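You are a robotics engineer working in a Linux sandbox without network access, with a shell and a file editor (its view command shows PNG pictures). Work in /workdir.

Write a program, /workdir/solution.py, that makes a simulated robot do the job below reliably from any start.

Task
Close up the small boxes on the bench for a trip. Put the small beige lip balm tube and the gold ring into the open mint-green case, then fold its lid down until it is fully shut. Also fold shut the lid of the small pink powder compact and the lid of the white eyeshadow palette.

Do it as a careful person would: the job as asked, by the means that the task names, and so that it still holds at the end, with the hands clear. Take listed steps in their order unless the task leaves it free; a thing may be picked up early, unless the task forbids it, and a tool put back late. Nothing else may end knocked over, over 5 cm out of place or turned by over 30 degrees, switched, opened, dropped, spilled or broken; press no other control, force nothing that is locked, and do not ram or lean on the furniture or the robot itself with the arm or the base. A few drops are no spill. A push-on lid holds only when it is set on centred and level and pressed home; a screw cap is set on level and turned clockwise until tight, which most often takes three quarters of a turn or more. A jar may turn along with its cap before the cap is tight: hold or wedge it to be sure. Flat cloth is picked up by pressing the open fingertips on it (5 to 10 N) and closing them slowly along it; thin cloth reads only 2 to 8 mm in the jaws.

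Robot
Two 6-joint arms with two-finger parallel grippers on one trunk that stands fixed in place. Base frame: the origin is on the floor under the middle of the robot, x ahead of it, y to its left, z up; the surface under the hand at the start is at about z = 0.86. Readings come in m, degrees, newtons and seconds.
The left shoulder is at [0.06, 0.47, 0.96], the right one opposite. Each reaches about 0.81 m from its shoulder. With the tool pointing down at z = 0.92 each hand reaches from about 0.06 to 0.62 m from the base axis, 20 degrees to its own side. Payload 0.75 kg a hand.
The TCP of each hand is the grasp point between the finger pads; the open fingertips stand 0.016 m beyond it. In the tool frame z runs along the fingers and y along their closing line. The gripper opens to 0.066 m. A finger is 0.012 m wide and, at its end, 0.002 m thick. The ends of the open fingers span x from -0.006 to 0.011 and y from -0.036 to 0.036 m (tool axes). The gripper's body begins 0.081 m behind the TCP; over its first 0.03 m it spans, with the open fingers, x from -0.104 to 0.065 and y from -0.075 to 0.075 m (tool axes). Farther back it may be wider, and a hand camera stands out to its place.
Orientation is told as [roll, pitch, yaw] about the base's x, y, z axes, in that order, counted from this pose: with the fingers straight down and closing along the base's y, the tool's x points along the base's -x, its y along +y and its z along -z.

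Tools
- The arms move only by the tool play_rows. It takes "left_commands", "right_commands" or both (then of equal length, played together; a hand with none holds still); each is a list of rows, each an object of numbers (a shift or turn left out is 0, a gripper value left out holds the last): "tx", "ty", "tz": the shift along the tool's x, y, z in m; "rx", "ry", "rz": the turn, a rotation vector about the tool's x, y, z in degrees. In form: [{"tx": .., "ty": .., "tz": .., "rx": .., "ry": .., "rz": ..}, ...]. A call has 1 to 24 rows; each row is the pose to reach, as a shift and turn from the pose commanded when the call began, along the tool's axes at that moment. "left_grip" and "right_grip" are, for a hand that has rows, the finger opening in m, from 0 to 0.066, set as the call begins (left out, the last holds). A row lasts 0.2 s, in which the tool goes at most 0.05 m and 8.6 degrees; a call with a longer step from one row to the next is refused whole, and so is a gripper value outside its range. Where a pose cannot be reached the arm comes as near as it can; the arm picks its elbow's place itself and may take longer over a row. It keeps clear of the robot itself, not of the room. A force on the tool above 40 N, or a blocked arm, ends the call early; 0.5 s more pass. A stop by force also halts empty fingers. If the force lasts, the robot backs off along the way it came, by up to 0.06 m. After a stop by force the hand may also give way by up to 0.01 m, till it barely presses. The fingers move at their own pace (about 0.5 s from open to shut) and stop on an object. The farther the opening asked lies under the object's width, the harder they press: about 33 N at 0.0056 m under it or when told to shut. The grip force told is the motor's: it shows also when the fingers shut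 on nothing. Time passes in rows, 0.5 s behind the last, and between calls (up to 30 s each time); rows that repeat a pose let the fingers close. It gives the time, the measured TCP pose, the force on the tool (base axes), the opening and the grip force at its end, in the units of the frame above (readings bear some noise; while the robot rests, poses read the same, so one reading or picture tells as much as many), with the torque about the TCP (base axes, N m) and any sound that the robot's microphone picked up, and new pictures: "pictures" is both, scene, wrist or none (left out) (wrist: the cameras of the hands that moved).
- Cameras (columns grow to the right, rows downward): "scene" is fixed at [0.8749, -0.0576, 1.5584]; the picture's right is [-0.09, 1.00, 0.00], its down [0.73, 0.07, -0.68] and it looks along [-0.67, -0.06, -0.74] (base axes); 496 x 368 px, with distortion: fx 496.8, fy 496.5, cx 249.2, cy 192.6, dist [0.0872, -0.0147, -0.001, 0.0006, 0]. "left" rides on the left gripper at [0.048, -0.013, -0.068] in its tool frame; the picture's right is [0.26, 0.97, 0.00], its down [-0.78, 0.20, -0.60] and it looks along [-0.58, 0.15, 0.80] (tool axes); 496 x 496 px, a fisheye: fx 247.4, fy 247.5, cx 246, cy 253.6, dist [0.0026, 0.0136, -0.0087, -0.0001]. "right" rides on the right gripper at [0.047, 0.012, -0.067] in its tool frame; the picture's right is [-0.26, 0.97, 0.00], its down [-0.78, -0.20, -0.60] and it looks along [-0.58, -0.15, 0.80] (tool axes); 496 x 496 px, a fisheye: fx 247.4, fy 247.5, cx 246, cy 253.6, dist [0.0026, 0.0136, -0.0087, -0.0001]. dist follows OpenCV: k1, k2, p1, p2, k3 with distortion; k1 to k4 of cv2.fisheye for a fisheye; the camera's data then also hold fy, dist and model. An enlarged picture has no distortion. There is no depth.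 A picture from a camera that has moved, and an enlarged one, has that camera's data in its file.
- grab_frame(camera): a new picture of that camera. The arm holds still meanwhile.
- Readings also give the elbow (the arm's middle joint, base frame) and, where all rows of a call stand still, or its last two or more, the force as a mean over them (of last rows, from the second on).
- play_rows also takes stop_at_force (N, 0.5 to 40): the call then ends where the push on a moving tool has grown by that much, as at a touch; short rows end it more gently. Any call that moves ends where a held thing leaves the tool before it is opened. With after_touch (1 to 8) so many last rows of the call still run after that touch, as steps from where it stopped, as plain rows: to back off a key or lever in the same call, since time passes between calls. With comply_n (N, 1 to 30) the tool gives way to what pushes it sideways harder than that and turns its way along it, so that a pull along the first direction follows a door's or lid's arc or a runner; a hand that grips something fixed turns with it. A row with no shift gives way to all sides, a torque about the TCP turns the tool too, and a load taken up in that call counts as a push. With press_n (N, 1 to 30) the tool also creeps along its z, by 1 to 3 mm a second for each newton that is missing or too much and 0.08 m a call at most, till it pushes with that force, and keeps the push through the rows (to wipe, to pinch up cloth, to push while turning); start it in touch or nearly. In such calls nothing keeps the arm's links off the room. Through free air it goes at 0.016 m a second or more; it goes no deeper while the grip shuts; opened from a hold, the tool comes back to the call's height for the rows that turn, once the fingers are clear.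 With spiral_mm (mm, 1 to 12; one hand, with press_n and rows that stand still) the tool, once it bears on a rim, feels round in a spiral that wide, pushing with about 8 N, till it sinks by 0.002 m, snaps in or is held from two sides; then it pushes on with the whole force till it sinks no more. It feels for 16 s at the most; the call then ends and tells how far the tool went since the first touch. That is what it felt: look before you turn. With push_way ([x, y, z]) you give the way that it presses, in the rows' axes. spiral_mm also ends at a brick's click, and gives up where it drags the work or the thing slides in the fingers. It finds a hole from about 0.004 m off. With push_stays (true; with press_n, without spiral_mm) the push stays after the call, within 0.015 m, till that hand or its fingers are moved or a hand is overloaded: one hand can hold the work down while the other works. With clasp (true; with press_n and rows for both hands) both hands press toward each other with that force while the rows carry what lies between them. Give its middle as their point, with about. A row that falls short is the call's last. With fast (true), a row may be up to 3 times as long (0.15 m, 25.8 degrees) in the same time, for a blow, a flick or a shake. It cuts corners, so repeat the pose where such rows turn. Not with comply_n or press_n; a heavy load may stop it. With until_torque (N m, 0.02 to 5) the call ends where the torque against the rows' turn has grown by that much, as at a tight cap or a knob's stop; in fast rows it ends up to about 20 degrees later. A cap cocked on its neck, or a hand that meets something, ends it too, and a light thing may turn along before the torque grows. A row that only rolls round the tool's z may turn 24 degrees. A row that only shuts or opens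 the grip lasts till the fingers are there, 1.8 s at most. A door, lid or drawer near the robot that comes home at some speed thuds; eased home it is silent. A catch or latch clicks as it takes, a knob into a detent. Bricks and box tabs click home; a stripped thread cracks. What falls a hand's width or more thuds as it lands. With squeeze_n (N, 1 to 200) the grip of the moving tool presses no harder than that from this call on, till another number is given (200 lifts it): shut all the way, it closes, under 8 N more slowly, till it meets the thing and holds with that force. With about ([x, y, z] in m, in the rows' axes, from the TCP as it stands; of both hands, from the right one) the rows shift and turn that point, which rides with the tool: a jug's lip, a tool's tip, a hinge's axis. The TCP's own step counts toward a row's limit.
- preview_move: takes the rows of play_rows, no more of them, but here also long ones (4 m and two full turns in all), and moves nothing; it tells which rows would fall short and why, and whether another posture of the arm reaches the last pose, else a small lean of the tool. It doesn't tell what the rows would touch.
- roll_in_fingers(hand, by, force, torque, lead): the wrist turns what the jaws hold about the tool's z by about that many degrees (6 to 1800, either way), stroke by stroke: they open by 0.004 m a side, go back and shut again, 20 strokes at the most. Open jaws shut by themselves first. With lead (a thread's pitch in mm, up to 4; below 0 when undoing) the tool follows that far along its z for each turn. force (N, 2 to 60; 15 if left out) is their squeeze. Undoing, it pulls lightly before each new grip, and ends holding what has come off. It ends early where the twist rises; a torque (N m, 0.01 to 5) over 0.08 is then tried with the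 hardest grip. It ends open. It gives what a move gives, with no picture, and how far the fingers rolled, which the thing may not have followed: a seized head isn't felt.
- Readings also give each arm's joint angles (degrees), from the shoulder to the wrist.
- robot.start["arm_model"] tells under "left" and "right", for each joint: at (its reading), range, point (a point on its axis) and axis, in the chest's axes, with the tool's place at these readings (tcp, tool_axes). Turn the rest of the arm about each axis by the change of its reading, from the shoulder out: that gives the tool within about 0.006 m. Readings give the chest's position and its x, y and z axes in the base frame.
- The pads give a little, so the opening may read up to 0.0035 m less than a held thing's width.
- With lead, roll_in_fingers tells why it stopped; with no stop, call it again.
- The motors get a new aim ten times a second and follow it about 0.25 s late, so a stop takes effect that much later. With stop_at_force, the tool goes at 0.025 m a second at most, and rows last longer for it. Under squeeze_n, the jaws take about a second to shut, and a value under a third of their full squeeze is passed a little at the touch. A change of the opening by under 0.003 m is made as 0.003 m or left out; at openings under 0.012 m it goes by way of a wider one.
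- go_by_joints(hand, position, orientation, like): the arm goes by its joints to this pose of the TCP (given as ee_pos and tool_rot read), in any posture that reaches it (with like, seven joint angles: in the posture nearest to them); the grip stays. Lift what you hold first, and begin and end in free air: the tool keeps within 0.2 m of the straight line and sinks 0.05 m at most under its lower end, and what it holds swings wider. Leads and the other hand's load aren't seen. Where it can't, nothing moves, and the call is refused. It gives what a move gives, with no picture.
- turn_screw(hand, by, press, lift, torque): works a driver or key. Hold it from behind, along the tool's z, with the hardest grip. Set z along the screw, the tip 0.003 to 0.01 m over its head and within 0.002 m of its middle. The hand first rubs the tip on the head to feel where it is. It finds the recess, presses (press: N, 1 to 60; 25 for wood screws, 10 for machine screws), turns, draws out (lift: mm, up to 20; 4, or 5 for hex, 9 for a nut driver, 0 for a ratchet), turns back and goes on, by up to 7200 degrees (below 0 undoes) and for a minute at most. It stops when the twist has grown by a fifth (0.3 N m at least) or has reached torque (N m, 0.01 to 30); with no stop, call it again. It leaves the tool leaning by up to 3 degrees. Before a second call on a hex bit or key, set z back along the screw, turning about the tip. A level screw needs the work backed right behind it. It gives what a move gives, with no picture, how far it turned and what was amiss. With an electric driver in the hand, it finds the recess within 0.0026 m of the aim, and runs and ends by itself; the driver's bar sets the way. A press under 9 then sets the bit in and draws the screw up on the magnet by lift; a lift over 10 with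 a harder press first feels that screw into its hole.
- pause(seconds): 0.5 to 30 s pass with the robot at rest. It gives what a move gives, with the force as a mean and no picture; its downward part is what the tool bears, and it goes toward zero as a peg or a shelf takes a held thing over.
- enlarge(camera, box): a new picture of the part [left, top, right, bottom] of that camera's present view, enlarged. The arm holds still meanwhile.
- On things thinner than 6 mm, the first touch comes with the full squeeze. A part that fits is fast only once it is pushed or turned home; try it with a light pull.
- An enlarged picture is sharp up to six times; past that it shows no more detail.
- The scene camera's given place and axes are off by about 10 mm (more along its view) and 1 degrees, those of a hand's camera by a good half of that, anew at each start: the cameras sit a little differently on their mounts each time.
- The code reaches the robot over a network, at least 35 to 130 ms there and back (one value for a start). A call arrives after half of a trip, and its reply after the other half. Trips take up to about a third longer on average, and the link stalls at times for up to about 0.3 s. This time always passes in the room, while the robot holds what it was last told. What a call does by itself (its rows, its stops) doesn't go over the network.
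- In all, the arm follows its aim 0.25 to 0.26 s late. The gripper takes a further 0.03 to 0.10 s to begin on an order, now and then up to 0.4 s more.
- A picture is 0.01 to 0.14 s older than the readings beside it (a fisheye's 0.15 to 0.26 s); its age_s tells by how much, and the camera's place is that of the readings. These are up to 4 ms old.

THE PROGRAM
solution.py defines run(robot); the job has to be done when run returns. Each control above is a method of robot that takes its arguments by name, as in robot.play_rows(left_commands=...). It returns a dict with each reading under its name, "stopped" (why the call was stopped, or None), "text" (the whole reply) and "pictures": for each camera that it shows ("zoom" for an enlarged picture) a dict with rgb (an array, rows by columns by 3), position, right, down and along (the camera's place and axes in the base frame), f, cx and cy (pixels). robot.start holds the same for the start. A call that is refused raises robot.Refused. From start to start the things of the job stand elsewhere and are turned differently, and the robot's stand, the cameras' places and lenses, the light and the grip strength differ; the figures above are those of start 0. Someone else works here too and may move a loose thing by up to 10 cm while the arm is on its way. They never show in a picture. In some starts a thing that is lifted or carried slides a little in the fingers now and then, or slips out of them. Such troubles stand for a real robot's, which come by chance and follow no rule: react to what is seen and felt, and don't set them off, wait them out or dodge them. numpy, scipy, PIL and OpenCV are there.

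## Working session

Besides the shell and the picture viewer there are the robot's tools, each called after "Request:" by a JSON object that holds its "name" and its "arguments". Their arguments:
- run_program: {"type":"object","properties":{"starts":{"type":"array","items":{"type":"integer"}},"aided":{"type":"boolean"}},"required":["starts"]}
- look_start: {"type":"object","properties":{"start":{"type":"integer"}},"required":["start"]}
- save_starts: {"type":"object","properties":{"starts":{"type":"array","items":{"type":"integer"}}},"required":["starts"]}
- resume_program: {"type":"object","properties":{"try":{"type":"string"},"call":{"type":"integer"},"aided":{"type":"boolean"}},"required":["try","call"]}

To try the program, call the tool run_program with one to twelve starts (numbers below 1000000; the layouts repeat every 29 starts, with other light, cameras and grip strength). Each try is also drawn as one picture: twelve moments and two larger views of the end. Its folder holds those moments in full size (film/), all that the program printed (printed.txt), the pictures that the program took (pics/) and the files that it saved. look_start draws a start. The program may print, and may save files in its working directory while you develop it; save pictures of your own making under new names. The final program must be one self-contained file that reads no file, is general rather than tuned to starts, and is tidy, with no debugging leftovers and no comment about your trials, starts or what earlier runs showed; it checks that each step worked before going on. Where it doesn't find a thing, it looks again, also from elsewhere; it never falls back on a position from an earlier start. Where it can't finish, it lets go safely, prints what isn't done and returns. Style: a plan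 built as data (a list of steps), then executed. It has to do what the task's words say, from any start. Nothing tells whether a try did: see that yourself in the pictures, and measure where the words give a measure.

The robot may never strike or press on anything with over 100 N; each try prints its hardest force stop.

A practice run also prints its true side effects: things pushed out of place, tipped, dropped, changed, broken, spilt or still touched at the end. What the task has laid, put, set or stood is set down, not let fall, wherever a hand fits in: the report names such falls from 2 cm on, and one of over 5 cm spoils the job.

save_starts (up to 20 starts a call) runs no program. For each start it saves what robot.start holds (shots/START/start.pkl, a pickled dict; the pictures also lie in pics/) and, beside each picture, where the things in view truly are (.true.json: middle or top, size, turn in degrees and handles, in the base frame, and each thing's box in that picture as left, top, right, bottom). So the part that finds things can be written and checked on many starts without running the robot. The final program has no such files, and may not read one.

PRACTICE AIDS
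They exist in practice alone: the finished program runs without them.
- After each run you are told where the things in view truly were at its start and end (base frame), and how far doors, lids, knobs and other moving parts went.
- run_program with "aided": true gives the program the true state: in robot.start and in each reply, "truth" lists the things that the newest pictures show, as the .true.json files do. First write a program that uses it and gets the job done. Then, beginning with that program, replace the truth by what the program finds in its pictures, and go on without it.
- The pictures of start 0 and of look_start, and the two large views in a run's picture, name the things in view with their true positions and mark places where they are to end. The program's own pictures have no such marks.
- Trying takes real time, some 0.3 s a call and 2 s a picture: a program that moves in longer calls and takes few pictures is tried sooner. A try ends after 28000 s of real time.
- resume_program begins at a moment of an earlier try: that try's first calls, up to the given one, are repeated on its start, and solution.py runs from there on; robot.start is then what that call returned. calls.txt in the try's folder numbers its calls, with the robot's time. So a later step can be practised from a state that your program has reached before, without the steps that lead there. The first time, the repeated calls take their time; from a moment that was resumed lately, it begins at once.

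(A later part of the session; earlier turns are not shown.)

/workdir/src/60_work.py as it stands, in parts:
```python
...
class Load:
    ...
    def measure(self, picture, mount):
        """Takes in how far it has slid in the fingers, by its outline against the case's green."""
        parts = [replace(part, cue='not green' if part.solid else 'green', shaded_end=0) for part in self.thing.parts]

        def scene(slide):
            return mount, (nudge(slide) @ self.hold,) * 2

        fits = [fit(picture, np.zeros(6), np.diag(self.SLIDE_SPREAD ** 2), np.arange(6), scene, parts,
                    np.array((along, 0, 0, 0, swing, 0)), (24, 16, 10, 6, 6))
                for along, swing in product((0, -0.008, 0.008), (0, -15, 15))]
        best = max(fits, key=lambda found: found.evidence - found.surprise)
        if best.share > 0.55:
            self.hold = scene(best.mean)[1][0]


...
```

```bash
cd /workdir; cat src/00_head.py src/10_geometry.py src/20_things.py src/70_plan.py
```

```text
"""Puts the lip balm tube and the ring into the case, then shuts the case, the compact and the palette.

The things are found by fitting their outlines to the hand cameras' pictures. The same fits tell how far the arms'
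joints are from their readings, and every contact is preceded by a look from the posture in which it is made.
"""
from collections import Counter
from contextlib import suppress
from dataclasses import dataclass, replace
from functools import lru_cache
from itertools import product
from typing import Callable

import cv2
import numpy as np
from scipy.ndimage import gaussian_filter1d, map_coordinates
from scipy.spatial.transform import Rotation

MM = 0.001
X, Y, Z = np.eye(3)


class Trouble(Exception):
    """A step cannot go on as it was planned."""


class OutOfReach(Trouble):
    """Neither hand can take the poses that are needed."""


# ---------------------------------------------------------------- geometry

def unit(vectors):
    return vectors / np.linalg.norm(vectors, axis=-1, keepdims=True)


def turn(axis, degrees):
    return cv2.Rodrigues(np.radians(degrees) * np.asarray(axis, float))[0]


def frame(rotation=np.eye(3), origin=(0, 0, 0)):
    pose = np.eye(4)
    pose[:3, :3], pose[:3, 3] = rotation, origin
    return pose


def nudge(six):
    """The pose of a shift (m) and a rotation vector (degrees)."""
    return frame(turn(six[3:], 1), six[:3])


def step_between(start, end):
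    """Shift and rotation vector from one pose to another, in the first one's axes."""
    step = np.linalg.inv(start) @ end
    return np.r_[step[:3, 3], Rotation.from_matrix(step[:3, :3]).as_rotvec(degrees=True)]


def way_through(waypoints, pace):
    """Poses along straight lines from the first waypoint on, at most `pace` metres and 8 degrees apart."""
    poses = []
    for start, end in zip(waypoints, waypoints[1:]):
        step = step_between(start, end)
        count = int(max(np.linalg.norm(step[:3]) / pace, np.linalg.norm(step[3:]) / 8)) + 1
        poses += [start @ nudge(step * (k + 1) / count) for k in range(count)]
    return poses


def place(pose, points):
    return np.asarray(points) @ pose[:3, :3].T + pose[:3, 3]


def shifted(pose, by):
    return frame(origin=by) @ pose


def attitude(heading, lean=0, side=0):
    """The tool's axes when it faces a heading and its fingers lean forward and to the left."""
    return turn(Z, heading) @ turn(X, side) @ turn(Y, -lean) * (-1, 1, -1)


def posed(rotation, point, at):
    """The pose, turned so, that puts one of its own points at a place."""
    return frame(rotation, at - rotation @ point)


def resting(pose, points, height):
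    """The pose, raised or lowered until the lowest of its points is at this height."""
    return shifted(pose, Z * (height - place(pose, points)[:, 2].min()))


def plate(length, width, radius, height):
    """The rim of a level rectangle with rounded corners."""
    angles = np.concatenate([np.linspace(0, np.pi / 2, 5) + k * np.pi / 2 for k in range(4)])
    corners = np.repeat([(1, 1), (-1, 1), (-1, -1), (1, -1)], 5, axis=0)
    rim = corners * (length / 2 - radius, width / 2 - radius) + radius * np.c_[np.cos(angles), np.sin(angles)]
    return np.c_[rim, np.full(len(rim), height)]


def slab(length, width, radius, bottom, top, fillets):
    """Points that span a block with rounded corners and filleted lower and upper edges."""
    layers = []
    for angle in np.linspace(0, np.pi / 2, 4):
        for fillet, level, inward in zip(fillets, (bottom, top), (1, -1)):
            inset = fillet * (1 - np.cos(angle))
            layers.append(plate(length - 2 * inset, width - 2 * inset, max(radius - inset, 0.01),
                                level + inward * fillet * (1 - np.sin(angle))))
    return np.vstack(layers)


def rod(width, depth, start, end, height):
    """Points that span a round or oval rod lying along x."""
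    angles = np.linspace(0, 2 * np.pi, 20, endpoint=False)
    return np.array([(x, width / 2 * np.cos(angle), height + depth / 2 * np.sin(angle))
                     for x in (start, end) for angle in angles])


class Silhouette:
    """The outline of a convex solid as seen from an eye."""

    def __init__(self, points, eye):
        ahead = unit(unit(points - eye).mean(axis=0))
        across = unit(np.cross(ahead, np.eye(3)[np.abs(ahead).argmin()]))
        rays = (points - eye) @ np.c_[across, np.cross(ahead, across), ahead]
        flat = (1000 * rays[:, :2] / np.maximum(rays[:, 2:], 1e-4)).astype(np.float32)
        self.eye = eye
        self.corners = points[cv2.convexHull(flat, returnPoints=False)[:, 0]]
        self.edges = np.roll(self.corners, -1, axis=0) - self.corners
        self.outward = unit(np.cross(self.edges, self.corners - eye) + 1e-15)

    def samples(self, spacing):
        """Points along the outline, `spacing` radians apart, and the outward direction at each."""
        rays = unit(self.corners - self.eye)
        spans = np.linalg.norm(np.roll(rays, -1, axis=0) - rays, axis=1)
        ends = np.r_[0, np.cumsum(spans)]
        along = np.arange(min(spacing, ends[-1]) / 2, ends[-1], spacing)
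        edge = np.searchsorted(ends, along) - 1
        share = (along - ends[edge]) / spans[edge]
        return self.corners[edge] + self.edges[edge] * share[:, None], self.outward[edge]

    def covers(self, points):
        return ((points - self.eye) @ self.outward.T).max(axis=1) < 0


# ---------------------------------------------------------------- the things and their shapes

@dataclass
class Part:
    """A convex piece of a thing, and the colour cue by which it stands out from what is round it."""
    points: np.ndarray
    cue: str
    on_lid: bool = False
    solid: bool = True
    radius: float = 0.0
    wall: float = np.inf
    shaded_end: int = 0

    def lit_edge(self, points, eye):
        """Outline points moved, on an end face that is in sight and in shade, to that face's upper rim."""
        end = (self.points[:, 0] * self.shaded_end).max()
        on_face = (points[:, 0] * self.shaded_end > end - 1e-6) & (eye[0] * self.shaded_end > end)
        across = 2 * self.points[:, 1:].mean(axis=0) - points[:, 1:]
        return np.where(on_face[:, None], np.c_[points[:, 0], across], points)

    def distance(self, points):
        """How far points are from it, taken as a block with rounded corners, or as that block's wall."""
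        low, high = self.points.min(axis=0), self.points.max(axis=0)
        beyond = np.abs(points - (low + high) / 2) - (high - low) / 2
        corner = beyond[:, :2] + self.radius
        level = np.linalg.norm(np.maximum(corner, 0), axis=1) + np.minimum(corner.max(axis=1), 0) - self.radius
        return np.max([level, -level - self.wall, beyond[:, 2]], axis=0)


@dataclass(eq=False)
class Thing:
    """Its place is x, y, heading and the angle of its lid, if it has one; the hinge is on its +x side.

    `least_shares` tells how much of its outline must show where it is expected, and how much anywhere else.
    """
    name: str
    size: np.ndarray
    parts: list
    sign: str
    lid_top: float = 0.0
    grasps: tuple = ()
    least_shares: tuple = (0.58, 0.72)

    @property
    def pivot(self):
        return self.size * (0.5, 0, 1)

    @property
    def points(self):
        return np.vstack([part.points for part in self.parts if part.solid and not part.on_lid])

    def frames(self, where, bench):
        """The poses of its body and of its lid."""
        body = frame(turn(Z, where[2]), (where[0], where[1], bench))
        return body, body @ frame(turn(Y, where[3]), self.pivot)


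def make_box(name, size, radius, fillets, lid, cue, sign, inlays=(), wall=np.inf):
    """A box with a flat lid, from measures in mm."""
    length, width, height = size
    lid_length, lid_width, lid_bottom, lid_top = lid
    cover = slab(lid_length, lid_width, 2.3, lid_bottom, lid_top, (1.8, 1.8)) - (length / 2 + 2, 0, 0)
    parts = [Part(MM * slab(length, width, radius, 0, height, fillets), cue, radius=MM * radius, wall=MM * wall),
             Part(MM * cover, cue, on_lid=True)]
    parts += [Part(MM * plate(*shape, height), shade, solid=False) for shape, shade in inlays]
    return Thing(name, MM * np.array(size), parts, sign, MM * lid_top)


CASE = make_box('mint-green case', (75, 105, 40), 14, (7.7, 0.9), (77.2, 107, 0.8, 7.5), 'green', 'green', wall=3)
COMPACT = make_box('pink powder compact', (62, 66, 10), 3.4, (3.5, 2.9), (63, 65.5, 0, 5.3), 'pink', 'pink',
                   [((53.5, 57.7, 0.1), 'dark'), ((41.6, 44.3, 4.6), 'light')])
PALETTE = make_box('white eyeshadow palette', (70, 125, 10), 4, (4.4, 1.7), (71.5, 124.3, 0, 5.3), 'pale', 'pale',
                   [((61.2, 116.5, 0.1), 'dark')])
TUBE = Thing('lip balm tube', MM * np.array((52, 23, 20)),
             [Part(MM * rod(21.3, 20, -25.1, 5.9, 10), 'beige', shaded_end=-1),
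              Part(MM * rod(18.4, 17.4, 5.9, 25.1, 10), 'beige', shaded_end=1)], 'beige',
             grasps=(0, 180), least_shares=(0.58, 0.76))
RING = Thing('gold ring', MM * np.array((26, 22, 6)),
             [Part(MM * slab(23, 23, 11.5, 1.3, 4.7, (1.5, 1.5)), 'gold'),
              Part(MM * plate(13.6, 13.6, 6.8, 3), 'not gold', solid=False),
              Part(MM * (slab(5.6, 5.6, 2.8, 0.2, 5.8, (2.6, 2.6)) + (13, 0, 0)), 'red')], 'gold',
             grasps=(0, 20, -20, 40, -40, 180, 160, -160, 140, -140), least_shares=(0.45, 0.55))
BOXES = (CASE, COMPACT, PALETTE)
THINGS = BOXES + (TUBE, RING)

# The gripper, in tool axes and mm. A finger's sections are (z, x from, x to, y from, y to), with y counted
# outward from half the opening; the undersides of the body and the cameras are (z, x from, x to, half width).
FINGER_SECTIONS = ((16, -1.25, 8.1, 0, 2.1), (-29, -16.8, 17.8, 4.1, 19.9), (-52, -29, 30, 6, 27),
                   (-74, -29, 30, 6, 27))
UNDERSIDES = ((-69, 38, 65, 30), (-74, -20, 20, 76), (-88, -40, 65, 25), (-97, -107, 65, 25))
TIP = MM * np.array((3.4, 0, 16))
WIDE_OPEN = 0.066


def finger(side, opening, sections=FINGER_SECTIONS[:3]):
    return np.array([(MM * x, side * (MM * y + opening / 2), MM * z)
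                     for z, *spans in sections for x in spans[:2] for y in spans[2:]])


@lru_cache
def gripper(opening):
    """Points all over the gripper."""
    sections = [section for pair in zip(FINGER_SECTIONS, FINGER_SECTIONS[1:]) for section in np.linspace(*pair, 12)]
    body = [(x, y, z) for z, back, front, half in UNDERSIDES
            for x in np.linspace(back, front, (front - back) // 6) for y in np.linspace(-half, half, 7)]
    return np.vstack([finger(1, opening, sections), finger(-1, opening, sections), MM * np.array(body)])


# ---------------------------------------------------------------- the plan

@dataclass
class Step:
    """What is to be done to a thing, how to see that it is, and what has to be in the case before."""
    task: str
    thing: Thing
    action: Callable
    check: Callable
    packed: tuple = ()


PLAN = [
    Step('put the lip balm tube into the case', TUBE, Worker.stow, Worker.is_stowed),
    Step('put the ring into the case', RING, Worker.stow, Worker.is_stowed),
    Step('shut the case', CASE, Worker.shut, Worker.is_shut, packed=(TUBE, RING)),
    Step('shut the powder compact', COMPACT, Worker.shut, Worker.is_shut),
    Step('shut the eyeshadow palette', PALETTE, Worker.shut, Worker.is_shut),
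]
ATTEMPTS = 7


def carry_out(worker, step, refused):
    """Checks and acts by turns till the step is seen to be done."""
    if not all(thing in worker.stowed for thing in step.packed):
        return False
    for attempt in range(ATTEMPTS + 1):
        try:
            if step.check(worker, step.thing):
                return True
            if attempt < ATTEMPTS:
                worker.attempt = attempt
                step.action(worker, step.thing)
        except (Trouble, refused) as trouble:
            print(f'{step.task}: {trouble}')
            worker.recover()
    return False


def run(robot):
    worker = Worker(robot)
    undone = [step.task for step in PLAN if not carry_out(worker, step, robot.Refused)]
    for arm in worker.arms:
        with suppress(Trouble):
            worker.park(arm)
    print('Not done: ' + '; '.join(undone) if undone else 'All done.')
```

```bash
cd /workdir; cat src/30_vision.py src/40_bench.py
```

```text
# ---------------------------------------------------------------- pictures

@dataclass
class Outline:
    """Points on a thing's expected edges, with the part, pixel, outward normal and cue of each."""
    points: np.ndarray
    part: np.ndarray
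    on_lid: np.ndarray
    pixels: np.ndarray
    normals: np.ndarray
    cues: np.ndarray

    def only(self, keep):
        return Outline(*(column[keep] for column in vars(self).values()))

    def __len__(self):
        return len(self.points)


class Picture:
    """A hand camera's picture: its lens, and colour cues taken relative to the bench's wood."""

    CUES = ('green', 'not green', 'pale', 'pink', 'beige', 'gold', 'not gold', 'red', 'light', 'dark', 'finger')
    WIDEST = np.radians(60)

    def __init__(self, shot):
        self.rgb = np.asarray(shot['rgb'], np.float32)
        self.focal = np.array((shot['f'], shot['fy']))
        self.centre = np.array((shot['cx'], shot['cy']))
        self.lens = np.r_[np.asarray(shot['dist'])[::-1], 1]
        axes = Rotation.from_matrix(np.c_[shot['right'], shot['down'], shot['along']])
        self.stated = frame(axes.as_matrix(), shot['position'])
        rows, columns = np.indices(self.rgb.shape[:2])
        self.clear = np.hypot(columns - self.centre[0], rows - self.centre[1]) < self.WIDEST * shot['f']

        smooth = cv2.GaussianBlur(self.rgb, (0, 0), 0.7) + 4
        redness, blueness = (np.log(smooth[..., k] / smooth[..., 1]) for k in (0, 2))
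        wooden = (redness > 0.12) & (redness < 0.5) & (blueness < -0.2) & (smooth[..., 1] > 60) & self.clear
        wood = np.median(self.rgb[wooden if wooden.any() else self.clear], axis=0)
        r, g, b = np.moveaxis(self.rgb / wood, 2, 0)
        self.redness = redness - np.log((wood[0] + 4) / (wood[1] + 4))
        self.blueness = blueness - np.log((wood[2] + 4) / (wood[1] + 4))
        self.light = (r + g + b) / 3
        pale = (self.blueness + 0.1 * np.log(self.light + 0.02)) / 0.22
        pink = (self.blueness + 0.6 * self.redness + 0.1 * np.log(self.light + 0.02)) / 0.18
        beige = (b - (r + g) / 2 + 0.3 * self.light) / 0.2
        gold = np.minimum((self.redness / 2 - self.blueness) / 0.25, 1.2)
        green = (g - r) / 0.45
        self.cues = np.float32([green, -green, pale, pink, beige, gold, -gold, self.redness / 0.4,
                                self.light / 0.5, -self.light / 0.5, -np.minimum(self.light, 0.75) / 0.3])

    def project(self, camera, points):
        rays = (np.asarray(points) - camera[:3, 3]) @ camera[:3, :3]
        aside = np.linalg.norm(rays[..., :2], axis=-1, keepdims=True) + 1e-12
        angle = np.arctan2(aside, rays[..., 2:])
        bend = np.polyval(self.lens, np.minimum(angle, 1.3) ** 2)
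        return self.centre + self.focal * rays[..., :2] * angle * bend / aside

    def ray(self, camera, pixel):
        offset = (pixel - self.centre) / self.focal
        angles = np.linspace(0, 1.3, 60)
        angle = np.interp(np.linalg.norm(offset), angles * np.polyval(self.lens, angles ** 2), angles)
        return camera[:3, :3] @ np.r_[np.sin(angle) * unit(offset + 1e-12), np.cos(angle)]

    def lookup(self, image, pixels, *channel):
        columns = np.clip(np.rint(pixels[..., 0]).astype(int), 0, self.rgb.shape[1] - 1)
        rows = np.clip(np.rint(pixels[..., 1]).astype(int), 0, self.rgb.shape[0] - 1)
        return image[(*channel, rows, columns)]

    def shows(self, pixels):
        inside = (pixels > 3).all(axis=-1) & (pixels < np.array(self.rgb.shape[1::-1]) - 4).all(axis=-1)
        return inside & self.lookup(self.clear, pixels)

    def hide(self, camera, solid):
        """Leaves out what lies behind a solid, such as a finger."""
        rim = self.project(camera, Silhouette(solid, camera[:3, 3]).samples(0.01)[0])
        mask = cv2.fillPoly(np.zeros(self.clear.shape, np.uint8), [np.int32(np.rint(rim))], 1)
        self.clear &= cv2.dilate(mask, np.ones((9, 9), np.uint8)) == 0

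    def outline(self, camera, parts, frames, spacing=0.011):
        """The edges of these parts that no other of them hides or runs into."""
        eye = camera[:3, 3]
        shapes = [Silhouette(place(frames[part.on_lid], part.points), eye) for part in parts]
        lid_between = (place(np.linalg.inv(frames[1]), eye)[2] > 0)
        columns = []
        for number, (part, shape) in enumerate(zip(parts, shapes)):
            points, outward = shape.samples(spacing)
            beside = points + outward * 0.014 * np.linalg.norm(points - eye, axis=1, keepdims=True)
            keep = np.ones(len(points), bool)
            for other, cover in zip(parts, shapes):
                merges = part.solid and other.solid and other is not part and other.cue == part.cue
                if merges or (not part.solid and other.on_lid and lid_between):
                    keep &= ~cover.covers(points) & ~cover.covers(beside)
            into_part = np.linalg.inv(frames[part.on_lid])
            own = part.lit_edge(place(into_part, points), place(into_part, eye))
            points = place(frames[part.on_lid], own)
            pixels = self.project(camera, points)
            along = self.project(camera, points + 1e-4 * np.cross(outward, unit(points - eye))) - pixels
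            normals = unit(along[:, ::-1] * (-1, 1))
            columns.append([column[keep] for column in (
                own, np.full(len(own), number), np.full(len(own), part.on_lid), pixels, normals,
                np.full(len(own), self.CUES.index(part.cue)))])
        return Outline(*map(np.concatenate, zip(*columns)))

    def best_shift(self, outline, reach):
        """How well the outline matches at its best shift of up to `reach` pixels, and that shift."""
        length = len(outline)
        outline = outline.only(np.linspace(0, len(outline) - 1, min(len(outline), 110)).astype(int))
        steps = np.arange(-reach, reach + 1, 2)
        shifts = np.stack(np.meshgrid(steps, steps), axis=-1).reshape(-1, 1, 2)
        pixels = outline.pixels + shifts
        inner, outer = (self.lookup(self.cues, pixels + side * outline.normals, outline.cues) for side in (-2, 2))
        match = length * (self.shows(pixels) * (np.clip(inner - outer, -0.3, 1) - 0.2)).mean(axis=1)
        return match.max(), shifts[match.argmax(), 0]

    def edges(self, outline, reach):
        """For each point of an outline, the pixel of the strongest edge near it, and whether there is one."""
        offsets = np.arange(-reach - 3, reach + 3.1, 0.5)
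        pixels = outline.pixels[:, None] + outline.normals[:, None] * offsets[:, None]
        channel = np.broadcast_to(outline.cues[:, None], pixels.shape[:2])
        profile = map_coordinates(self.cues, [channel, pixels[..., 1], pixels[..., 0]], order=1, mode='nearest')
        fall = -7 * gaussian_filter1d(profile, 2, axis=1, order=1)
        nearness = np.exp(-0.5 * (offsets / reach) ** 2) * (np.abs(offsets) <= reach)
        peak = np.clip((fall * nearness).argmax(axis=1), 1, len(offsets) - 2)
        before, top, after = (fall[np.arange(len(peak)), peak + k] for k in (-1, 0, 1))
        between = np.clip((before - after) / np.minimum(2 * (before - 2 * top + after), -1e-6), -1, 1)
        found = outline.pixels + outline.normals * (offsets[peak] + between / 2)[:, None]
        return found, (top > 0.25) & (top >= np.maximum(before, after)) & self.shows(found)

    def sign_map(self, sign):
        """Where the picture has the colour that gives a thing away."""
        blur = cv2.GaussianBlur(self.light, (0, 0), 8)
        return self.clear & {
            'green': (self.redness < -0.38) & (self.blueness < 0.4) & (self.light > 0.4),
            'pink': (self.blueness > 0.14) & (self.blueness < 0.42) & (self.redness > -0.09) & (self.light > 0.6),
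            'pale': (self.blueness > 0.2) & (self.redness > -0.3) & (self.redness < 0.2),
            'beige': (self.blueness > 0.1) & (self.redness > -0.3) & (self.light > np.maximum(blur + 0.08, 0.9)),
            'gold': self.blueness - cv2.GaussianBlur(self.blueness, (0, 0), 8) < -0.13,
        }[sign]


@dataclass
class Fit:
    """An estimate after a picture, and how far it is from the one before, in squared standard deviations.

    For each part it counts the outline's points: all of them, those in view, and those that lie on an edge.
    """
    mean: np.ndarray
    cov: np.ndarray
    surprise: float
    expected: np.ndarray
    seen: np.ndarray
    hits: np.ndarray

    @property
    def share(self):
        return self.hits.sum() / max(self.seen.sum(), 1)

    @property
    def evidence(self):
        return 2 * self.hits.sum() - self.seen.sum()


def fit(picture, mean, cov, active, scene, parts, start, reaches, wanted=None):
    """Moves a Gaussian estimate, from `start` on, until the parts' outline lies on the picture's edges.

    `scene(state)` gives the camera's pose and the parts' frames; only the `active` entries bear on it.
    """
    def misfit(state, outline, found):
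        camera, frames = scene(state)
        points = np.where(outline.on_lid[:, None], place(frames[1], outline.points), place(frames[0], outline.points))
        return ((picture.project(camera, points) - found) * outline.normals).sum(axis=1)

    prior = np.linalg.inv(cov[np.ix_(active, active)])
    state = start.copy()
    for reach in reaches:
        camera, frames = scene(state)
        whole = picture.outline(camera, parts, frames)
        outline = whole.only(picture.shows(whole.pixels) & (wanted(whole) if wanted else True))
        if len(outline) < 12:
            return Fit(mean, cov, np.inf, *np.zeros((3, len(parts))))
        found, usable = picture.edges(outline, reach)
        errors = misfit(state, outline, found)
        slopes = np.transpose([(misfit(state + 1e-5 * np.eye(len(state))[k], outline, found) - errors) / 1e-5
                               for k in active])
        step = np.zeros(len(active))
        for _ in range(4):
            weights = usable / (1 + ((errors + slopes @ step) / max(reach / 4, 0.6)) ** 2) / max(reach / 3, 1.2) ** 2
            information = prior + slopes.T @ (slopes * weights[:, None])
            step = -np.linalg.solve(information, prior @ (state - mean)[active] + slopes.T @ (weights * errors))
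        state[active] += step
    hits = usable & (np.abs(errors + slopes @ step) < reach / 2)
    change = (state - mean)[active]
    gain = cov[:, active] @ prior
    cov = cov - gain @ (cov[np.ix_(active, active)] - np.linalg.inv(information)) @ gain.T
    counts = [np.bincount(numbers, minlength=len(parts)) for numbers in (whole.part, outline.part, outline.part[hits])]
    return Fit(mean + gain @ change, (cov + cov.T) / 2, change @ prior @ change, *counts)


# ---------------------------------------------------------------- what is known of the bench

def alike(where, other, slack):
    """Whether two places of a thing are much the same."""
    apart = where - other
    return np.linalg.norm(apart[:2]) < slack and np.cos(np.radians(apart[2])) > 0.8 and abs(apart[3]) < 15


class Bench:
    """One joint estimate of the bench's height, the things' places and the errors of the arms' joints."""

    HEIGHT, OPEN_LID = 0.86, 100
    OFFSET_SPREAD = np.array((1.5, 1.0, 1.0, 3.0, 3.0, 3.0))
    PLAY_SPREAD = np.array((0.15, 0.4, 0.4, 0.2, 0.35, 0.3))
    MOVED_SPREAD = np.array((0.03, 0.03, 20, 8))
    CLEAR_SHARE = 0.72

    def __init__(self, sides):
        spreads = {'height': [0.003]}
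        for side in sides:
            spreads[side, 'offset'], spreads[side, 'play'] = self.OFFSET_SPREAD, self.PLAY_SPREAD
        spreads.update({thing: self.MOVED_SPREAD for thing in THINGS})
        ends = np.cumsum([len(spread) for spread in spreads.values()])
        self.slot = {key: np.arange(end - len(spreads[key]), end) for key, end in zip(spreads, ends)}
        self.cov = np.diag(np.concatenate(list(spreads.values())) ** 2)
        self.mean = np.zeros(len(self.cov))
        self.mean[0] = self.HEIGHT
        self.mean[[self.slot[box][3] for box in BOXES]] = self.OPEN_LID
        self.known, self.touched = set(), set()

    @property
    def height(self):
        return self.mean[0]

    def where(self, thing):
        return self.mean[self.slot[thing]]

    def body(self, thing):
        return thing.frames(self.where(thing), self.height)[0]

    def clearance(self, points, but=None):
        """How near these points come to the things on the bench."""
        nearest = 1.0
        for thing in self.known - {but}:
            if np.linalg.norm(points[:, :2] - self.where(thing)[:2], axis=1).min() < thing.size.max():
                own = [place(np.linalg.inv(pose), points) for pose in thing.frames(self.where(thing), self.height)]
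                nearest = min([nearest] + [part.distance(own[part.on_lid]).min() for part in thing.parts if part.solid])
        return nearest

    def joint_error(self, side, state=None):
        state = self.mean if state is None else state
        return state[self.slot[side, 'offset']] + state[self.slot[side, 'play']]

    def loosen_play(self, side, travel):
        """The further a joint has turned, the less its last seen play holds."""
        slot, kept = self.slot[side, 'play'], np.ones(len(self.mean))
        kept[slot] = 0.95 * np.exp(-np.abs(travel) / 8)
        self.mean = self.mean * kept
        self.cov = self.cov * np.outer(kept, kept)
        self.cov[slot, slot] += (1 - kept[slot] ** 2) * self.PLAY_SPREAD ** 2

    def unsettle(self, box, lid_angle):
        """Takes note that a box is being handled: its lid goes to about this angle, and it may shift."""
        slot = self.slot[box]
        self.mean[slot[3]] = lid_angle
        self.cov[slot, slot] += (self.MOVED_SPREAD / (4, 4, 4, 2)) ** 2
        self.touched.add(box)

    def _view(self, arm, thing):
        def scene(state):
            return arm.camera(state), thing.frames(state[self.slot[thing]], state[0])
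        return scene

    def _on_bench(self, camera, picture, pixel, height):
        ray = picture.ray(camera, pixel)
        return (camera[:3, 3] + ray * (self.height + height - camera[2, 3]) / min(ray[2], -0.05))[:2]

    def expects(self, arm, picture, thing):
        """Whether the thing's place is known, and the picture takes in enough of its outline there."""
        camera, frames = self._view(arm, thing)(self.mean)
        shown = picture.shows(picture.outline(camera, thing.parts, frames).pixels)
        return thing in self.known and shown.sum() > min(0.4 * len(shown), 100)

    def _clues(self, arm, picture, thing):
        """Places on the bench near the camera that have the thing's colour, the likeliest first."""
        camera, spots = arm.camera(self.mean), []
        heat = cv2.GaussianBlur(np.float32(picture.sign_map(thing.sign)), (0, 0), 150 * thing.size[:2].min() + 2)
        while heat.max() > 0.04 and len(spots) < 8:
            peak = cv2.minMaxLoc(heat)[3]
            spot = self._on_bench(camera, picture, peak, thing.size[2])
            away = np.linalg.norm(np.r_[spot, self.height] - camera[:3, 3])
            cv2.circle(heat, peak, int(np.clip(130 * thing.size[0] / away, 16, 45)), 0, -1)
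            if np.linalg.norm(spot - camera[:2, 3]) < 0.27:
                spots.append(spot)
        return spots

    def _match(self, arm, picture, thing, guesses, slack, afresh):
        """Tries guesses at a thing's place, each shifted by up to `slack`; gives the best fit that convinces."""
        slot, scene, camera = self.slot[thing], self._view(arm, thing), arm.camera(self.mean)
        ranked = []
        for guess in guesses:
            middle = np.r_[guess[:2], self.height + thing.size[2]]
            outline = picture.outline(camera, thing.parts, thing.frames(guess, self.height))
            reach = 2 * int(min(picture.focal[0] * slack / np.linalg.norm(middle - camera[:3, 3]), 36) / 2 + 1)
            score, shift = picture.best_shift(outline, reach)
            spot = self._on_bench(camera, picture, picture.project(camera, middle) + shift, thing.size[2])
            ranked.append((score, np.r_[spot, guess[2:]]))
        active = np.r_[0, self.slot[arm.side, 'offset'], self.slot[arm.side, 'play'], slot]
        loose = self.cov.copy()
        loose[slot], loose[:, slot] = 0, 0
        loose[slot, slot] = self.MOVED_SPREAD ** 2
        distinct, fits = [], []
        for _, guess in sorted(ranked, key=lambda entry: -entry[0]):
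            if len(distinct) < 6 and not any(alike(guess, other, slack) for other in distinct):
                distinct.append(guess)
        for guess in distinct:
            start = self.mean.copy()
            start[slot] = guess
            fits.append(fit(picture, start, loose, active, scene, thing.parts, start, (10, 8, 6, 4, 3, 3)))
        fits = [found for found in fits if self._convincing(picture, thing, scene, found, afresh)]
        if not fits:
            return None
        best = max(fits, key=lambda found: found.evidence)
        if thing in self.known:
            best.mean[slot[2]] += 360 * round((self.mean - best.mean)[slot[2]] / 360)
            unmoved = fit(picture, self.mean, self.cov, active, scene, thing.parts, best.mean, (3, 3))
            if unmoved.share > best.share - 0.04 and unmoved.surprise < best.surprise + 20:
                return unmoved
        return best

    def _convincing(self, picture, thing, scene, found, afresh):
        """Whether enough of the outline was met, and the colours and the lid's angle suit the thing."""
        in_view = found.seen.sum() > (0.6 * found.expected.sum() if afresh else min(0.4 * found.expected.sum(), 100))
        if not in_view or found.share < thing.least_shares[afresh] or found.surprise > 50:
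            return False
        camera, frames = scene(found.mean)

        def colours(points):
            pixels = picture.project(camera, place(frames[0], points))
            return [picture.lookup(image, pixels) for image in (picture.redness, picture.blueness, picture.light)]

        if thing is RING:
            stone = colours(thing.parts[2].points.mean(axis=0))[0]
            return stone > 0.2 and (not afresh or stone + found.share > 1)
        if thing is TUBE:
            red, blue, light = np.sort(colours(np.linspace((-0.02, 0, 0.015), (0.02, 0, 0.015), 9)))
            plain = light[2] > 0.6 * light[-2] and blue[-2] - blue[1] < 0.22 and 0.06 < blue[4] < 0.45
            red_around, blue_around, _ = colours(plate(0.075, 0.05, 0.024, 0.004))
            on_wood = ((red_around > red[4] + 0.04) & (blue_around < blue[4] - 0.05)).mean() > 0.7
            return plain and (not afresh or on_wood and light[4] > 0.9)
        supported = (found.hits >= 0.45 * found.seen - (3 if afresh else 0.08 * found.expected)).all()
        lid_seen = found.hits[1] > 0.3 * found.expected[1]
        return supported and (lid_seen or not afresh) and -6 < found.mean[self.slot[thing]][3] < 125

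    def _follow(self, arm, picture, thing):
        """Finds a known thing near where it was. From afar the tube's two ends are easily mixed up."""
        swings = (0, -8, 8, 180, 172, 188) if thing is TUBE else (0, -8, 8)
        guesses = [self.where(thing) + (0, 0, swing, 0) for swing in swings]
        return self._match(arm, picture, thing, guesses, 0.02, afresh=False)

    def _search(self, arm, picture, thing):
        """Finds a thing anywhere in the picture. A shut box hides its hinge, so that is taken to face as it did."""
        heading, lid = self.where(thing)[2:]
        swings = range(-30, 31, 10) if thing in BOXES and lid < 15 else range(0, 360, 15)
        lids = (3, 35, 70, self.OPEN_LID) if thing in self.touched else (lid,)
        guesses = [np.r_[spot, heading + swing, angle]
                   for spot, swing, angle in product(self._clues(arm, picture, thing), swings, lids)]
        return self._match(arm, picture, thing, guesses, 0.45 * thing.size[:2].max(), afresh=True)

    def locate(self, arm, picture, thing, widely):
        """Takes in a thing's place, if it is clearly near where it was or, `widely`, anywhere in the picture."""
        found = self._follow(arm, picture, thing) if self.expects(arm, picture, thing) else None
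        if not found or found.share < self.CLEAR_SHARE:
            rivals = [found, self._search(arm, picture, thing)] if widely else []
            found = max(filter(None, rivals), key=lambda rival: rival.evidence, default=None)
        if found:
            self.mean, self.cov = found.mean, found.cov
            self.known.add(thing)
        return bool(found)

    def contents(self, arm, picture):
        """The things that show in the open case, by how their colours differ from its green, and their y in it."""
        grid = np.array([(x, y, 0) for x in range(-31, 32) for y in range(-46, 47) if abs(x) + abs(y) < 68])
        pixels = picture.project(arm.camera(self.mean), place(self.body(CASE), MM * grid + Z * CASE.size[2]))
        red, blue = (picture.lookup(image, pixels) for image in (picture.redness, picture.blueness))
        shown = picture.shows(pixels)
        red, blue = red - np.median(red), blue - np.median(blue)
        signs = ((TUBE, shown & (red > 0.26) & (blue > -0.1), 300), (RING, shown & (blue < -0.18), 35))
        return {thing: MM * grid[mask, 1].mean() for thing, mask, least_area in signs if mask.sum() > least_area}
```

```bash
cd /workdir; cat src/50_arm.py; cat dev/x_common.py dev/x0.py dev/loadtest.py dev/build.py
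```

```text
# ---------------------------------------------------------------- the arms

class Arm:
    """One arm. Its poses are true ones: the readings, corrected by the estimated joint errors."""

    TURNING = [0, 1, 3, 4, 5, 6]
    LEAST_ELBOW, LEAST_WRIST = 24, 20
    EASY_STRETCH, SAFE_STRETCH = 0.55, 0.585
    FULL_LAG = np.array((0.08, 0.8, 0.45, 0.18, 0.25, 0.13))

    def __init__(self, robot, side, bench, readings):
        self.robot, self.side, self.bench, self.readings = robot, side, bench, readings
        model = robot.start['arm_model'][side]
        chest = frame(np.transpose(readings['chest axes']), readings['chest position'])
        self.zero, self.limits, points, axes = (np.array(model[key], float)[self.TURNING]
                                                for key in ('at', 'range', 'point', 'axis'))
        self.limits += (3, -3)
        self.limits[[2, 4], 0] = self.LEAST_ELBOW, self.LEAST_WRIST
        self.points, self.axes = place(chest, points), unit(axes @ chest[:3, :3].T)
        self.tool = chest @ frame(Rotation.from_matrix(np.transpose(model['tool_axes'])).as_matrix(), model['tcp'])
        self.shoulder, self.wrist = self.points[1], place(np.linalg.inv(self.tool), self.points[4])
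        self.mount = np.linalg.inv(self.read_pose) @ Picture(robot.start['pictures'][side]).stated
        self.mount_known = False
        self.load = None
        self.joints_at_picture = self.joints
        self.lag = np.zeros(6)
        self.clicks = 0

    # readings

    @property
    def joints(self):
        return np.array(self.readings[self.side + '_joint angles'])[self.TURNING]

    @property
    def opening(self):
        return self.readings[self.side + '_opening']

    @property
    def holds(self):
        return self.load is not None and abs(self.opening - self.load.width) < 0.006

    @property
    def read_pose(self):
        rotation = Rotation.from_euler('xyz', self.readings[self.side + '_tool_rot'], degrees=True).as_matrix()
        return frame(rotation * (-1, 1, -1), self.readings[self.side + '_ee_pos'])

    @property
    def pose(self):
        return self.displacement(self.joints, self.bench.joint_error(self.side)) @ self.read_pose

    def camera(self, state):
        return self.displacement(self.joints, self.bench.joint_error(self.side, state)) @ self.read_pose @ self.mount

    # kinematics

    def links(self, joints):
        poses = [np.eye(4)]
        for axis, point, angle in zip(self.axes, self.points, joints - self.zero):
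            rotation = turn(axis, angle)
            poses.append(poses[-1] @ frame(rotation, point - rotation @ point))
        return poses

    def forward(self, joints):
        return self.links(joints)[-1] @ self.tool

    def displacement(self, joints, change):
        return self.forward(joints + change) @ np.linalg.inv(self.forward(joints))

    def solve(self, pose, seed=None):
        """The joint readings that give this pose, and whether they lie within the arm's easy range."""
        error = self.bench.joint_error(self.side)
        joints = self.natural(pose) if seed is None else seed + error
        for _ in range(25):
            links = self.links(joints)
            now = links[-1] @ self.tool
            miss = (step_between(now, pose).reshape(2, 3) @ now[:3, :3].T * [[300], [1]]).ravel()
            if np.abs(miss).max() < 0.02:
                break
            axes = np.array([link[:3, :3] @ axis for link, axis in zip(links, self.axes)])
            levers = now[:3, 3] - [place(link, point) for link, point in zip(links, self.points)]
            slopes = np.c_[np.radians(300) * np.cross(axes, levers), axes].T
            step = np.linalg.solve(slopes.T @ slopes + 1e-3 * np.eye(6), slopes.T @ miss)
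            joints = joints + step * min(1, 30 / np.abs(step).max())
            joints[2] = max(joints[2], 6)
        joints = (joints - error + 180) % 360 - 180
        within = (joints > self.limits[:, 0]).all() and (joints < self.limits[:, 1]).all()
        return joints, bool(within and np.abs(miss).max() < 0.1)

    def natural(self, pose):
        """An elbow-up posture that points at the pose."""
        reach = pose[:3, 3] - self.points[0]
        waist = np.degrees(np.arctan2(reach[1], reach[0])) * self.axes[0, 2]
        joints = np.array((waist, 10, 70, 0, 90, 0))
        across = self.forward(joints)[:3, :2].T @ pose[:3, 1]
        joints[5] = np.degrees(np.arctan2(-across[0], across[1])) * np.sign(self.axes[5] @ self.tool[:3, 2])
        return joints

    def strain(self, pose):
        """A cost that grows as a pose takes the arm toward its full stretch."""
        stretch = np.linalg.norm(place(pose, self.wrist) - self.shoulder)
        return (max(stretch - self.EASY_STRETCH, 0) / 0.02) ** 2 + 100 * (stretch > self.SAFE_STRETCH + 0.012)

    def raised(self, pose, height):
        """The pose at this height or higher, drawn in toward the shoulder if it would be out of reach there."""
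        if pose[2, 3] >= height:
            return pose
        pose = shifted(pose, Z * (height - pose[2, 3]))
        span = place(pose, self.wrist) - self.shoulder
        excess = np.linalg.norm(span[:2]) - np.sqrt(self.SAFE_STRETCH ** 2 - span[2] ** 2)
        return shifted(pose, -max(excess, 0) * unit(span * (1, 1, 0)))

    # pictures

    def picture(self, shot=None):
        """A new picture with the fingers left out. The first one also tells how the camera truly sits."""
        picture = Picture(shot or self.robot.grab_frame(camera=self.side)['pictures'][self.side])
        if not self.mount_known and self.opening > 0.06:
            self.find_mount(picture)
        for side in (1, -1):
            picture.hide(self.mount, finger(side, self.opening))
        self.bench.loosen_play(self.side, self.joints - self.joints_at_picture)
        self.joints_at_picture = self.joints
        return picture

    def find_mount(self, picture):
        parts = [Part(finger(side, self.opening, FINGER_SECTIONS[:2]), 'finger') for side in (1, -1)]

        def scene(state):
            return self.mount @ nudge(state), (np.eye(4), np.eye(4))

        def near_tips(outline):
            return outline.points[:, 2] > -0.02

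        cov = np.diag([0.005] * 3 + [0.35] * 3) ** 2
        found = fit(picture, np.zeros(6), cov, np.arange(6), scene, parts, np.zeros(6),
                    (45, 30, 20, 12, 8, 5, 3, 3), near_tips)
        if found.share > 0.7:
            self.mount, self.mount_known = scene(found.mean)[0], True

    # motion

    def send(self, rows, grip=None, **options):
        if grip is not None:
            options[self.side + '_grip'] = float(grip)
        reply = self.robot.play_rows(**{self.side + '_commands': rows}, **options)
        self.readings.update(reply)
        self.clicks += 'click' in str(reply.get('heard'))
        if reply['stopped']:
            raise Trouble(reply['stopped'])

    def drag(self, travel):
        """Friction makes each joint trail its aim, on the side that it came from."""
        self.lag = np.clip(self.lag + 8 * travel, -self.FULL_LAG, self.FULL_LAG)

    def trace(self, waypoints, pace=0.03, grip=None):
        """Goes straight from waypoint to waypoint, at most `pace` metres a row, aiming ahead by the joints' lag."""
        error, joints, aims = self.bench.joint_error(self.side), self.solve(self.pose, self.joints)[0], []
        for pose in [self.pose] + way_through([self.pose, *waypoints], pace):
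            before, joints = joints, self.solve(pose, joints)[0]
            self.drag(joints - before)
            aims.append(self.displacement(joints + error, self.lag - error) @ pose)
        aims[1:] = way_through(aims, 0.045)
        for first in range(0, len(aims) - 1, 24):
            steps = [step_between(aims[first], aim).tolist() for aim in aims[first + 1:first + 25]]
            self.send([dict(zip(('tx', 'ty', 'tz', 'rx', 'ry', 'rz'), step)) for step in steps], grip)

    def settle(self, pose, within=0.0015):
        """Goes to a pose near by, and works off what the soft joints leave of the move; height counts half."""
        for _ in range(4):
            miss = np.linalg.norm((pose - self.pose)[:3, 3] * (1, 1, 0.5))
            if miss < within and np.linalg.norm(step_between(self.pose, pose)[3:]) < 1.2:
                return
            self.trace([pose], pace=0.012)
        if np.linalg.norm((pose - self.pose)[:3, 3]) > 0.007:
            raise Trouble('the hand does not get to its place')

    def swing(self, pose, floor, grip=None):
        """Goes by the joints to a pose, with the TCP no lower than `floor` on the way."""
        start, goal = self.joints, self.solve(pose)[0]
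        error, count = self.bench.joint_error(self.side), int(np.abs(goal - start).max() / 5) + 1
        way = [self.forward(joints + error) for joints in np.linspace(start, goal, count + 1)[1:]]
        self.trace([self.raised(pose, floor) for pose in way], 0.04, grip)

    def bear_down(self, force):
        """Presses straight down."""
        before = self.joints
        self.send([{}] * 8, press_n=force, push_way=(-self.read_pose[2, :3]).tolist())
        self.drag(self.joints - before)

    def touch_down(self, pose):
        """Comes down to about this pose, feeling for what bears the hand there; tells how much higher that is."""
        self.settle(shifted(pose, Z * 0.012))
        self.trace([shifted(self.pose, Z * -0.004)])
        height = np.inf
        while height - self.pose[2, 3] > 0.0015:
            height = self.pose[2, 3]
            self.bear_down(3)
            if self.pose[2, 3] < pose[2, 3] - 0.01:
                raise Trouble('nothing is where the hand was to touch down')
        return self.pose[2, 3] - pose[2, 3]

    def set_fingers(self, opening, **options):
        self.send([{}] * 4, opening, **options)
import pickle,time
class Tap:
    """logs every call of the robot"""
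    def __init__(s,robot):
        s._r=robot; s.start=robot.start; s.Refused=robot.Refused; s.log=[('start',{},robot.start)]; s.truth={t['name']:t for t in robot.start.get('truth') or []}; s.lines=[]; s.home={}
    def say(s,t,loud=False):
        t=f'[{len(s.log)-1}] {t}'; s.lines.append(t)
        if loud: print(t)
    def __getattr__(s,n):
        def f(**kw):
            r=getattr(s._r,n)(**kw); s.log.append((n,kw,r))
            for t in r.get('truth') or []:
                s.truth[t['name']]=t
                if t['name'] in NAME.values():
                    c=np.array(t['centre']); h=s.home.setdefault(t['name'],c)
                    if np.linalg.norm(c-h)>0.006: s.say(f'  truth: {t["name"]} {h} -> {c} yaw {t["yaw"]}'); s.home[t['name']]=c
            ex=[l[:150] for l in r['text'].split('\n') if l and not l.startswith(('stops so far','left_','right_','chest','clock','left joints','right joints','taken'))]
            if ex: s.say(f'  * {ex}',ex!=['heard: click'])
            return r
        return f
    def save(s): pickle.dump(s.log,open('log.pkl','wb')); open('notes.txt','w').write('\n'.join(s.lines)+'\n')
np.set_printoptions(suppress=True,linewidth=200)
NAME={CASE:'denture case',COMPACT:'powder compact',PALETTE:'eyeshadow palette',TUBE:'lip balm tube',RING:'ring'}
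LID={CASE:'denture case lid',COMPACT:'pink powder compact lid',PALETTE:'white eyeshadow palette lid'}
def wrap(a): return (a+180)%360-180
TAP=None
def patch(cls):
    def deco(f):
        old=getattr(cls,f.__name__); setattr(cls,f.__name__,lambda s,*a,**k:f(old,s,*a,**k))
    return deco
@patch(Bench)
def _convincing(old,s,picture,thing,scene,found,afresh):
    r=old(s,picture,thing,scene,found,afresh); s.__dict__.setdefault('dbg',[]).append((thing,found,afresh,r)); return r
@patch(Worker)
def look(old,s,arm,wanted,around=False):
    b=s.bench; b.dbg=[]; st=dict(side=arm.side,mean=b.mean.copy(),cov=b.cov.copy(),known=[THINGS.index(t) for t in b.known],touched=[THINGS.index(t) for t in b.touched],wanted=THINGS.index(wanted),jp=arm.joints_at_picture,mount=arm.mount,load=arm.load and (THINGS.index(arm.load.thing),arm.load.hold))
    t0=time.process_time(); r=old(s,arm,wanted,around); TAP.log[-1][2]['state']=st
    fs=[(f.share,a) for t,f,a,ok in b.dbg if t is wanted and (ok or not r)]
    o=f'look {arm.side[0]} {NAME[wanted][:4]} {"ok" if r else "NO"} '+(f'{max(fs)[0]:.2f}{"F" if max(fs)[1] else ""}' if fs else '-')+f' {time.process_time()-t0:.0f}s h{(s.bench.height-.86)*1000:.1f}'
    for th in THINGS:
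        t=TAP.truth.get(NAME[th])
        if th in s.bench.known and (th is wanted or THINGS.index(th) not in st['known']):
            w=s.bench.where(th); c=t['centre'] if t else (0,0); o+=f' |{NAME[th][:4]} {(w[0]-c[0])*1000:.0f} {(w[1]-c[1])*1000:.0f} h{wrap(w[2]):.0f}'+(f' lid {w[3]:.1f}/{TAP.truth.get(LID[th],{}).get("now")}' if th in LID else '')
    TAP.say(o); return r
@patch(Arm)
def trace(old,s,waypoints,pace=0.03,grip=None):
    p0=s.pose; old(s,waypoints,pace,grip)
    TAP.log[-1][2]['miss']=(np.round((waypoints[-1][:3,3]-p0[:3,3])*1000,1),np.round((s.pose[:3,3]-waypoints[-1][:3,3])*1000,1),np.linalg.norm(step_between(s.pose,waypoints[-1])[3:]).round(1))
@patch(Arm)
def touch_down(old,s,pose):
    r=old(s,pose); TAP.say(f'  down {s.side[0]} off {((s.pose-pose)[:3,3]*1000).round(1)} open {s.opening}'); return r
@patch(Arm)
def bear_down(old,s,force):
    c=s.clicks
    try: old(s,force)
    finally:
        if force>3: TAP.say(f'  press {force} F {s.readings[s.side+"_wrist_force"]} {"CLICK" if s.clicks>c else ""}')
@patch(Worker)
def check_hold(old,s,arm): TAP.say(f'  hold {arm.opening}'); old(s,arm)
@patch(Load)
def measure(old,s,picture,mount):
    h=s.hold; old(s,picture,mount); m=Z*s.thing.size[2]/2
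    TAP.say(f'  slid {((place(s.hold,m)-place(h,m))*1000).round()} {np.linalg.norm(step_between(h,s.hold)[3:]):.0f}deg' if s.hold is not h else '  slid ? (not measured)')
@patch(Worker)
def recover(old,s): import sys; TAP.say(f'TROUBLE {sys.exc_info()[1]}'); old(s)
@patch(Bench)
def contents(old,s,arm,picture):
    r=old(s,arm,picture); TAP.say(f'  contents { {NAME[t]:round(1000*y) for t,y in r.items()} }'); return r
_cheapest=cheapest
def cheapest(options):
    import sys
    c=_cheapest(options); who=sys._getframe(1).f_code.co_name
    if who=='choose': who=sys._getframe(2).f_code.co_name
    if who!='view': TAP.say(f'  {who}: {c.arm.side[0]} {c.how} cost {c.cost:.1f} awk {c.awkwardness:.1f}')
    return c
_run=run
def run(robot):
    global TAP
    TAP=Tap(robot)
    try: _run(TAP)
    finally: TAP.save()

"""does Load.measure undo a made-up slide?"""
import sys,glob; sys.path.insert(0,'dev')
from tr import *
rng=np.random.default_rng(0); res={3:[],4:[]}; t0=time.time()
for d in sorted(sum((glob.glob('runs/'+a) for a in sys.argv[1:]),[])):
    log=pickle.load(open(d+'/log.pkl','rb'))
    for k,b,arm,shot,T in frames(d):
        st=log[k][2].get('state')
        if not st or not st['load']: continue
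        i,hold=st['load']; th=sol.THINGS[i]; arm.mount=st['mount']; pic=arm.picture(shot); m=sol.Z*th.size[2]/2
        for scale in (0,1):
            sl=scale*np.array([rng.uniform(-.011,.011)*(1 if i==3 else .5),0,rng.uniform(-.003,.003),0,rng.uniform(-20,20),0])
            L=sol.Load(th,sol.nudge(sl)@hold,np.eye(4)); h=L.hold; L.measure(pic,arm.mount)
            res[i].append((scale,L.hold is not h,*(1000*(sol.place(L.hold,m)-sol.place(hold,m)))[[0,2]],np.linalg.norm(sol.step_between(hold,L.hold)[3:])))
for i,r in res.items():
    r=np.array(r)
    for s in (0,1):
        q=r[r[:,0]==s]; g=q[q[:,1]>0]; print(i,s,len(q),'measured',len(g),'abs err x,z,deg p50/p90/max',np.percentile(abs(g[:,2:]),[50,90,100],axis=0).T.round(1).tolist() if len(g) else '')
print(time.time()-t0)
import glob,sys
src=''.join(open(f).read() for f in sorted(glob.glob('/workdir/src/*.py')))
open('/workdir/dev/sol.py','w').write(src)
if len(sys.argv)>1:
    if sys.argv[1]=='final': open('/workdir/solution.py','w').write(src)
    else: open('/workdir/solution.py','w').write(src+'\n\n'+open('/workdir/dev/x_common.py').read()+'\n'+open(sys.argv[1]).read())
```

```bash
cd /workdir; sed -i 's/np.array((along, 0, 0, 0, swing, 0)), (24/np.array((along, 0, 0, 0, swing, 0), float), (24/' src/60_work.py; python3 dev/build.py; export OMP_NUM_THREADS=1 OPENBLAS_NUM_THREADS=1; python3 dev/loadtest.py '01[89]*' '02[012]*'
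```

```text
3 0 26 measured 11 abs err x,z,deg p50/p90/max [[1.5, 2.3, 2.5], [0.7, 1.1, 1.9], [1.8, 3.6, 5.5]]
3 1 26 measured 13 abs err x,z,deg p50/p90/max [[1.1, 2.6, 3.0], [1.5, 3.2, 3.5], [2.8, 8.4, 13.3]]
4 0 26 measured 26 abs err x,z,deg p50/p90/max [[0.9, 2.9, 3.9], [1.1, 1.7, 2.5], [7.2, 8.5, 9.5]]
4 1 26 measured 25 abs err x,z,deg p50/p90/max [[1.4, 2.9, 4.5], [1.3, 2.7, 3.2], [7.7, 10.0, 11.4]]
14.186896324157715
```

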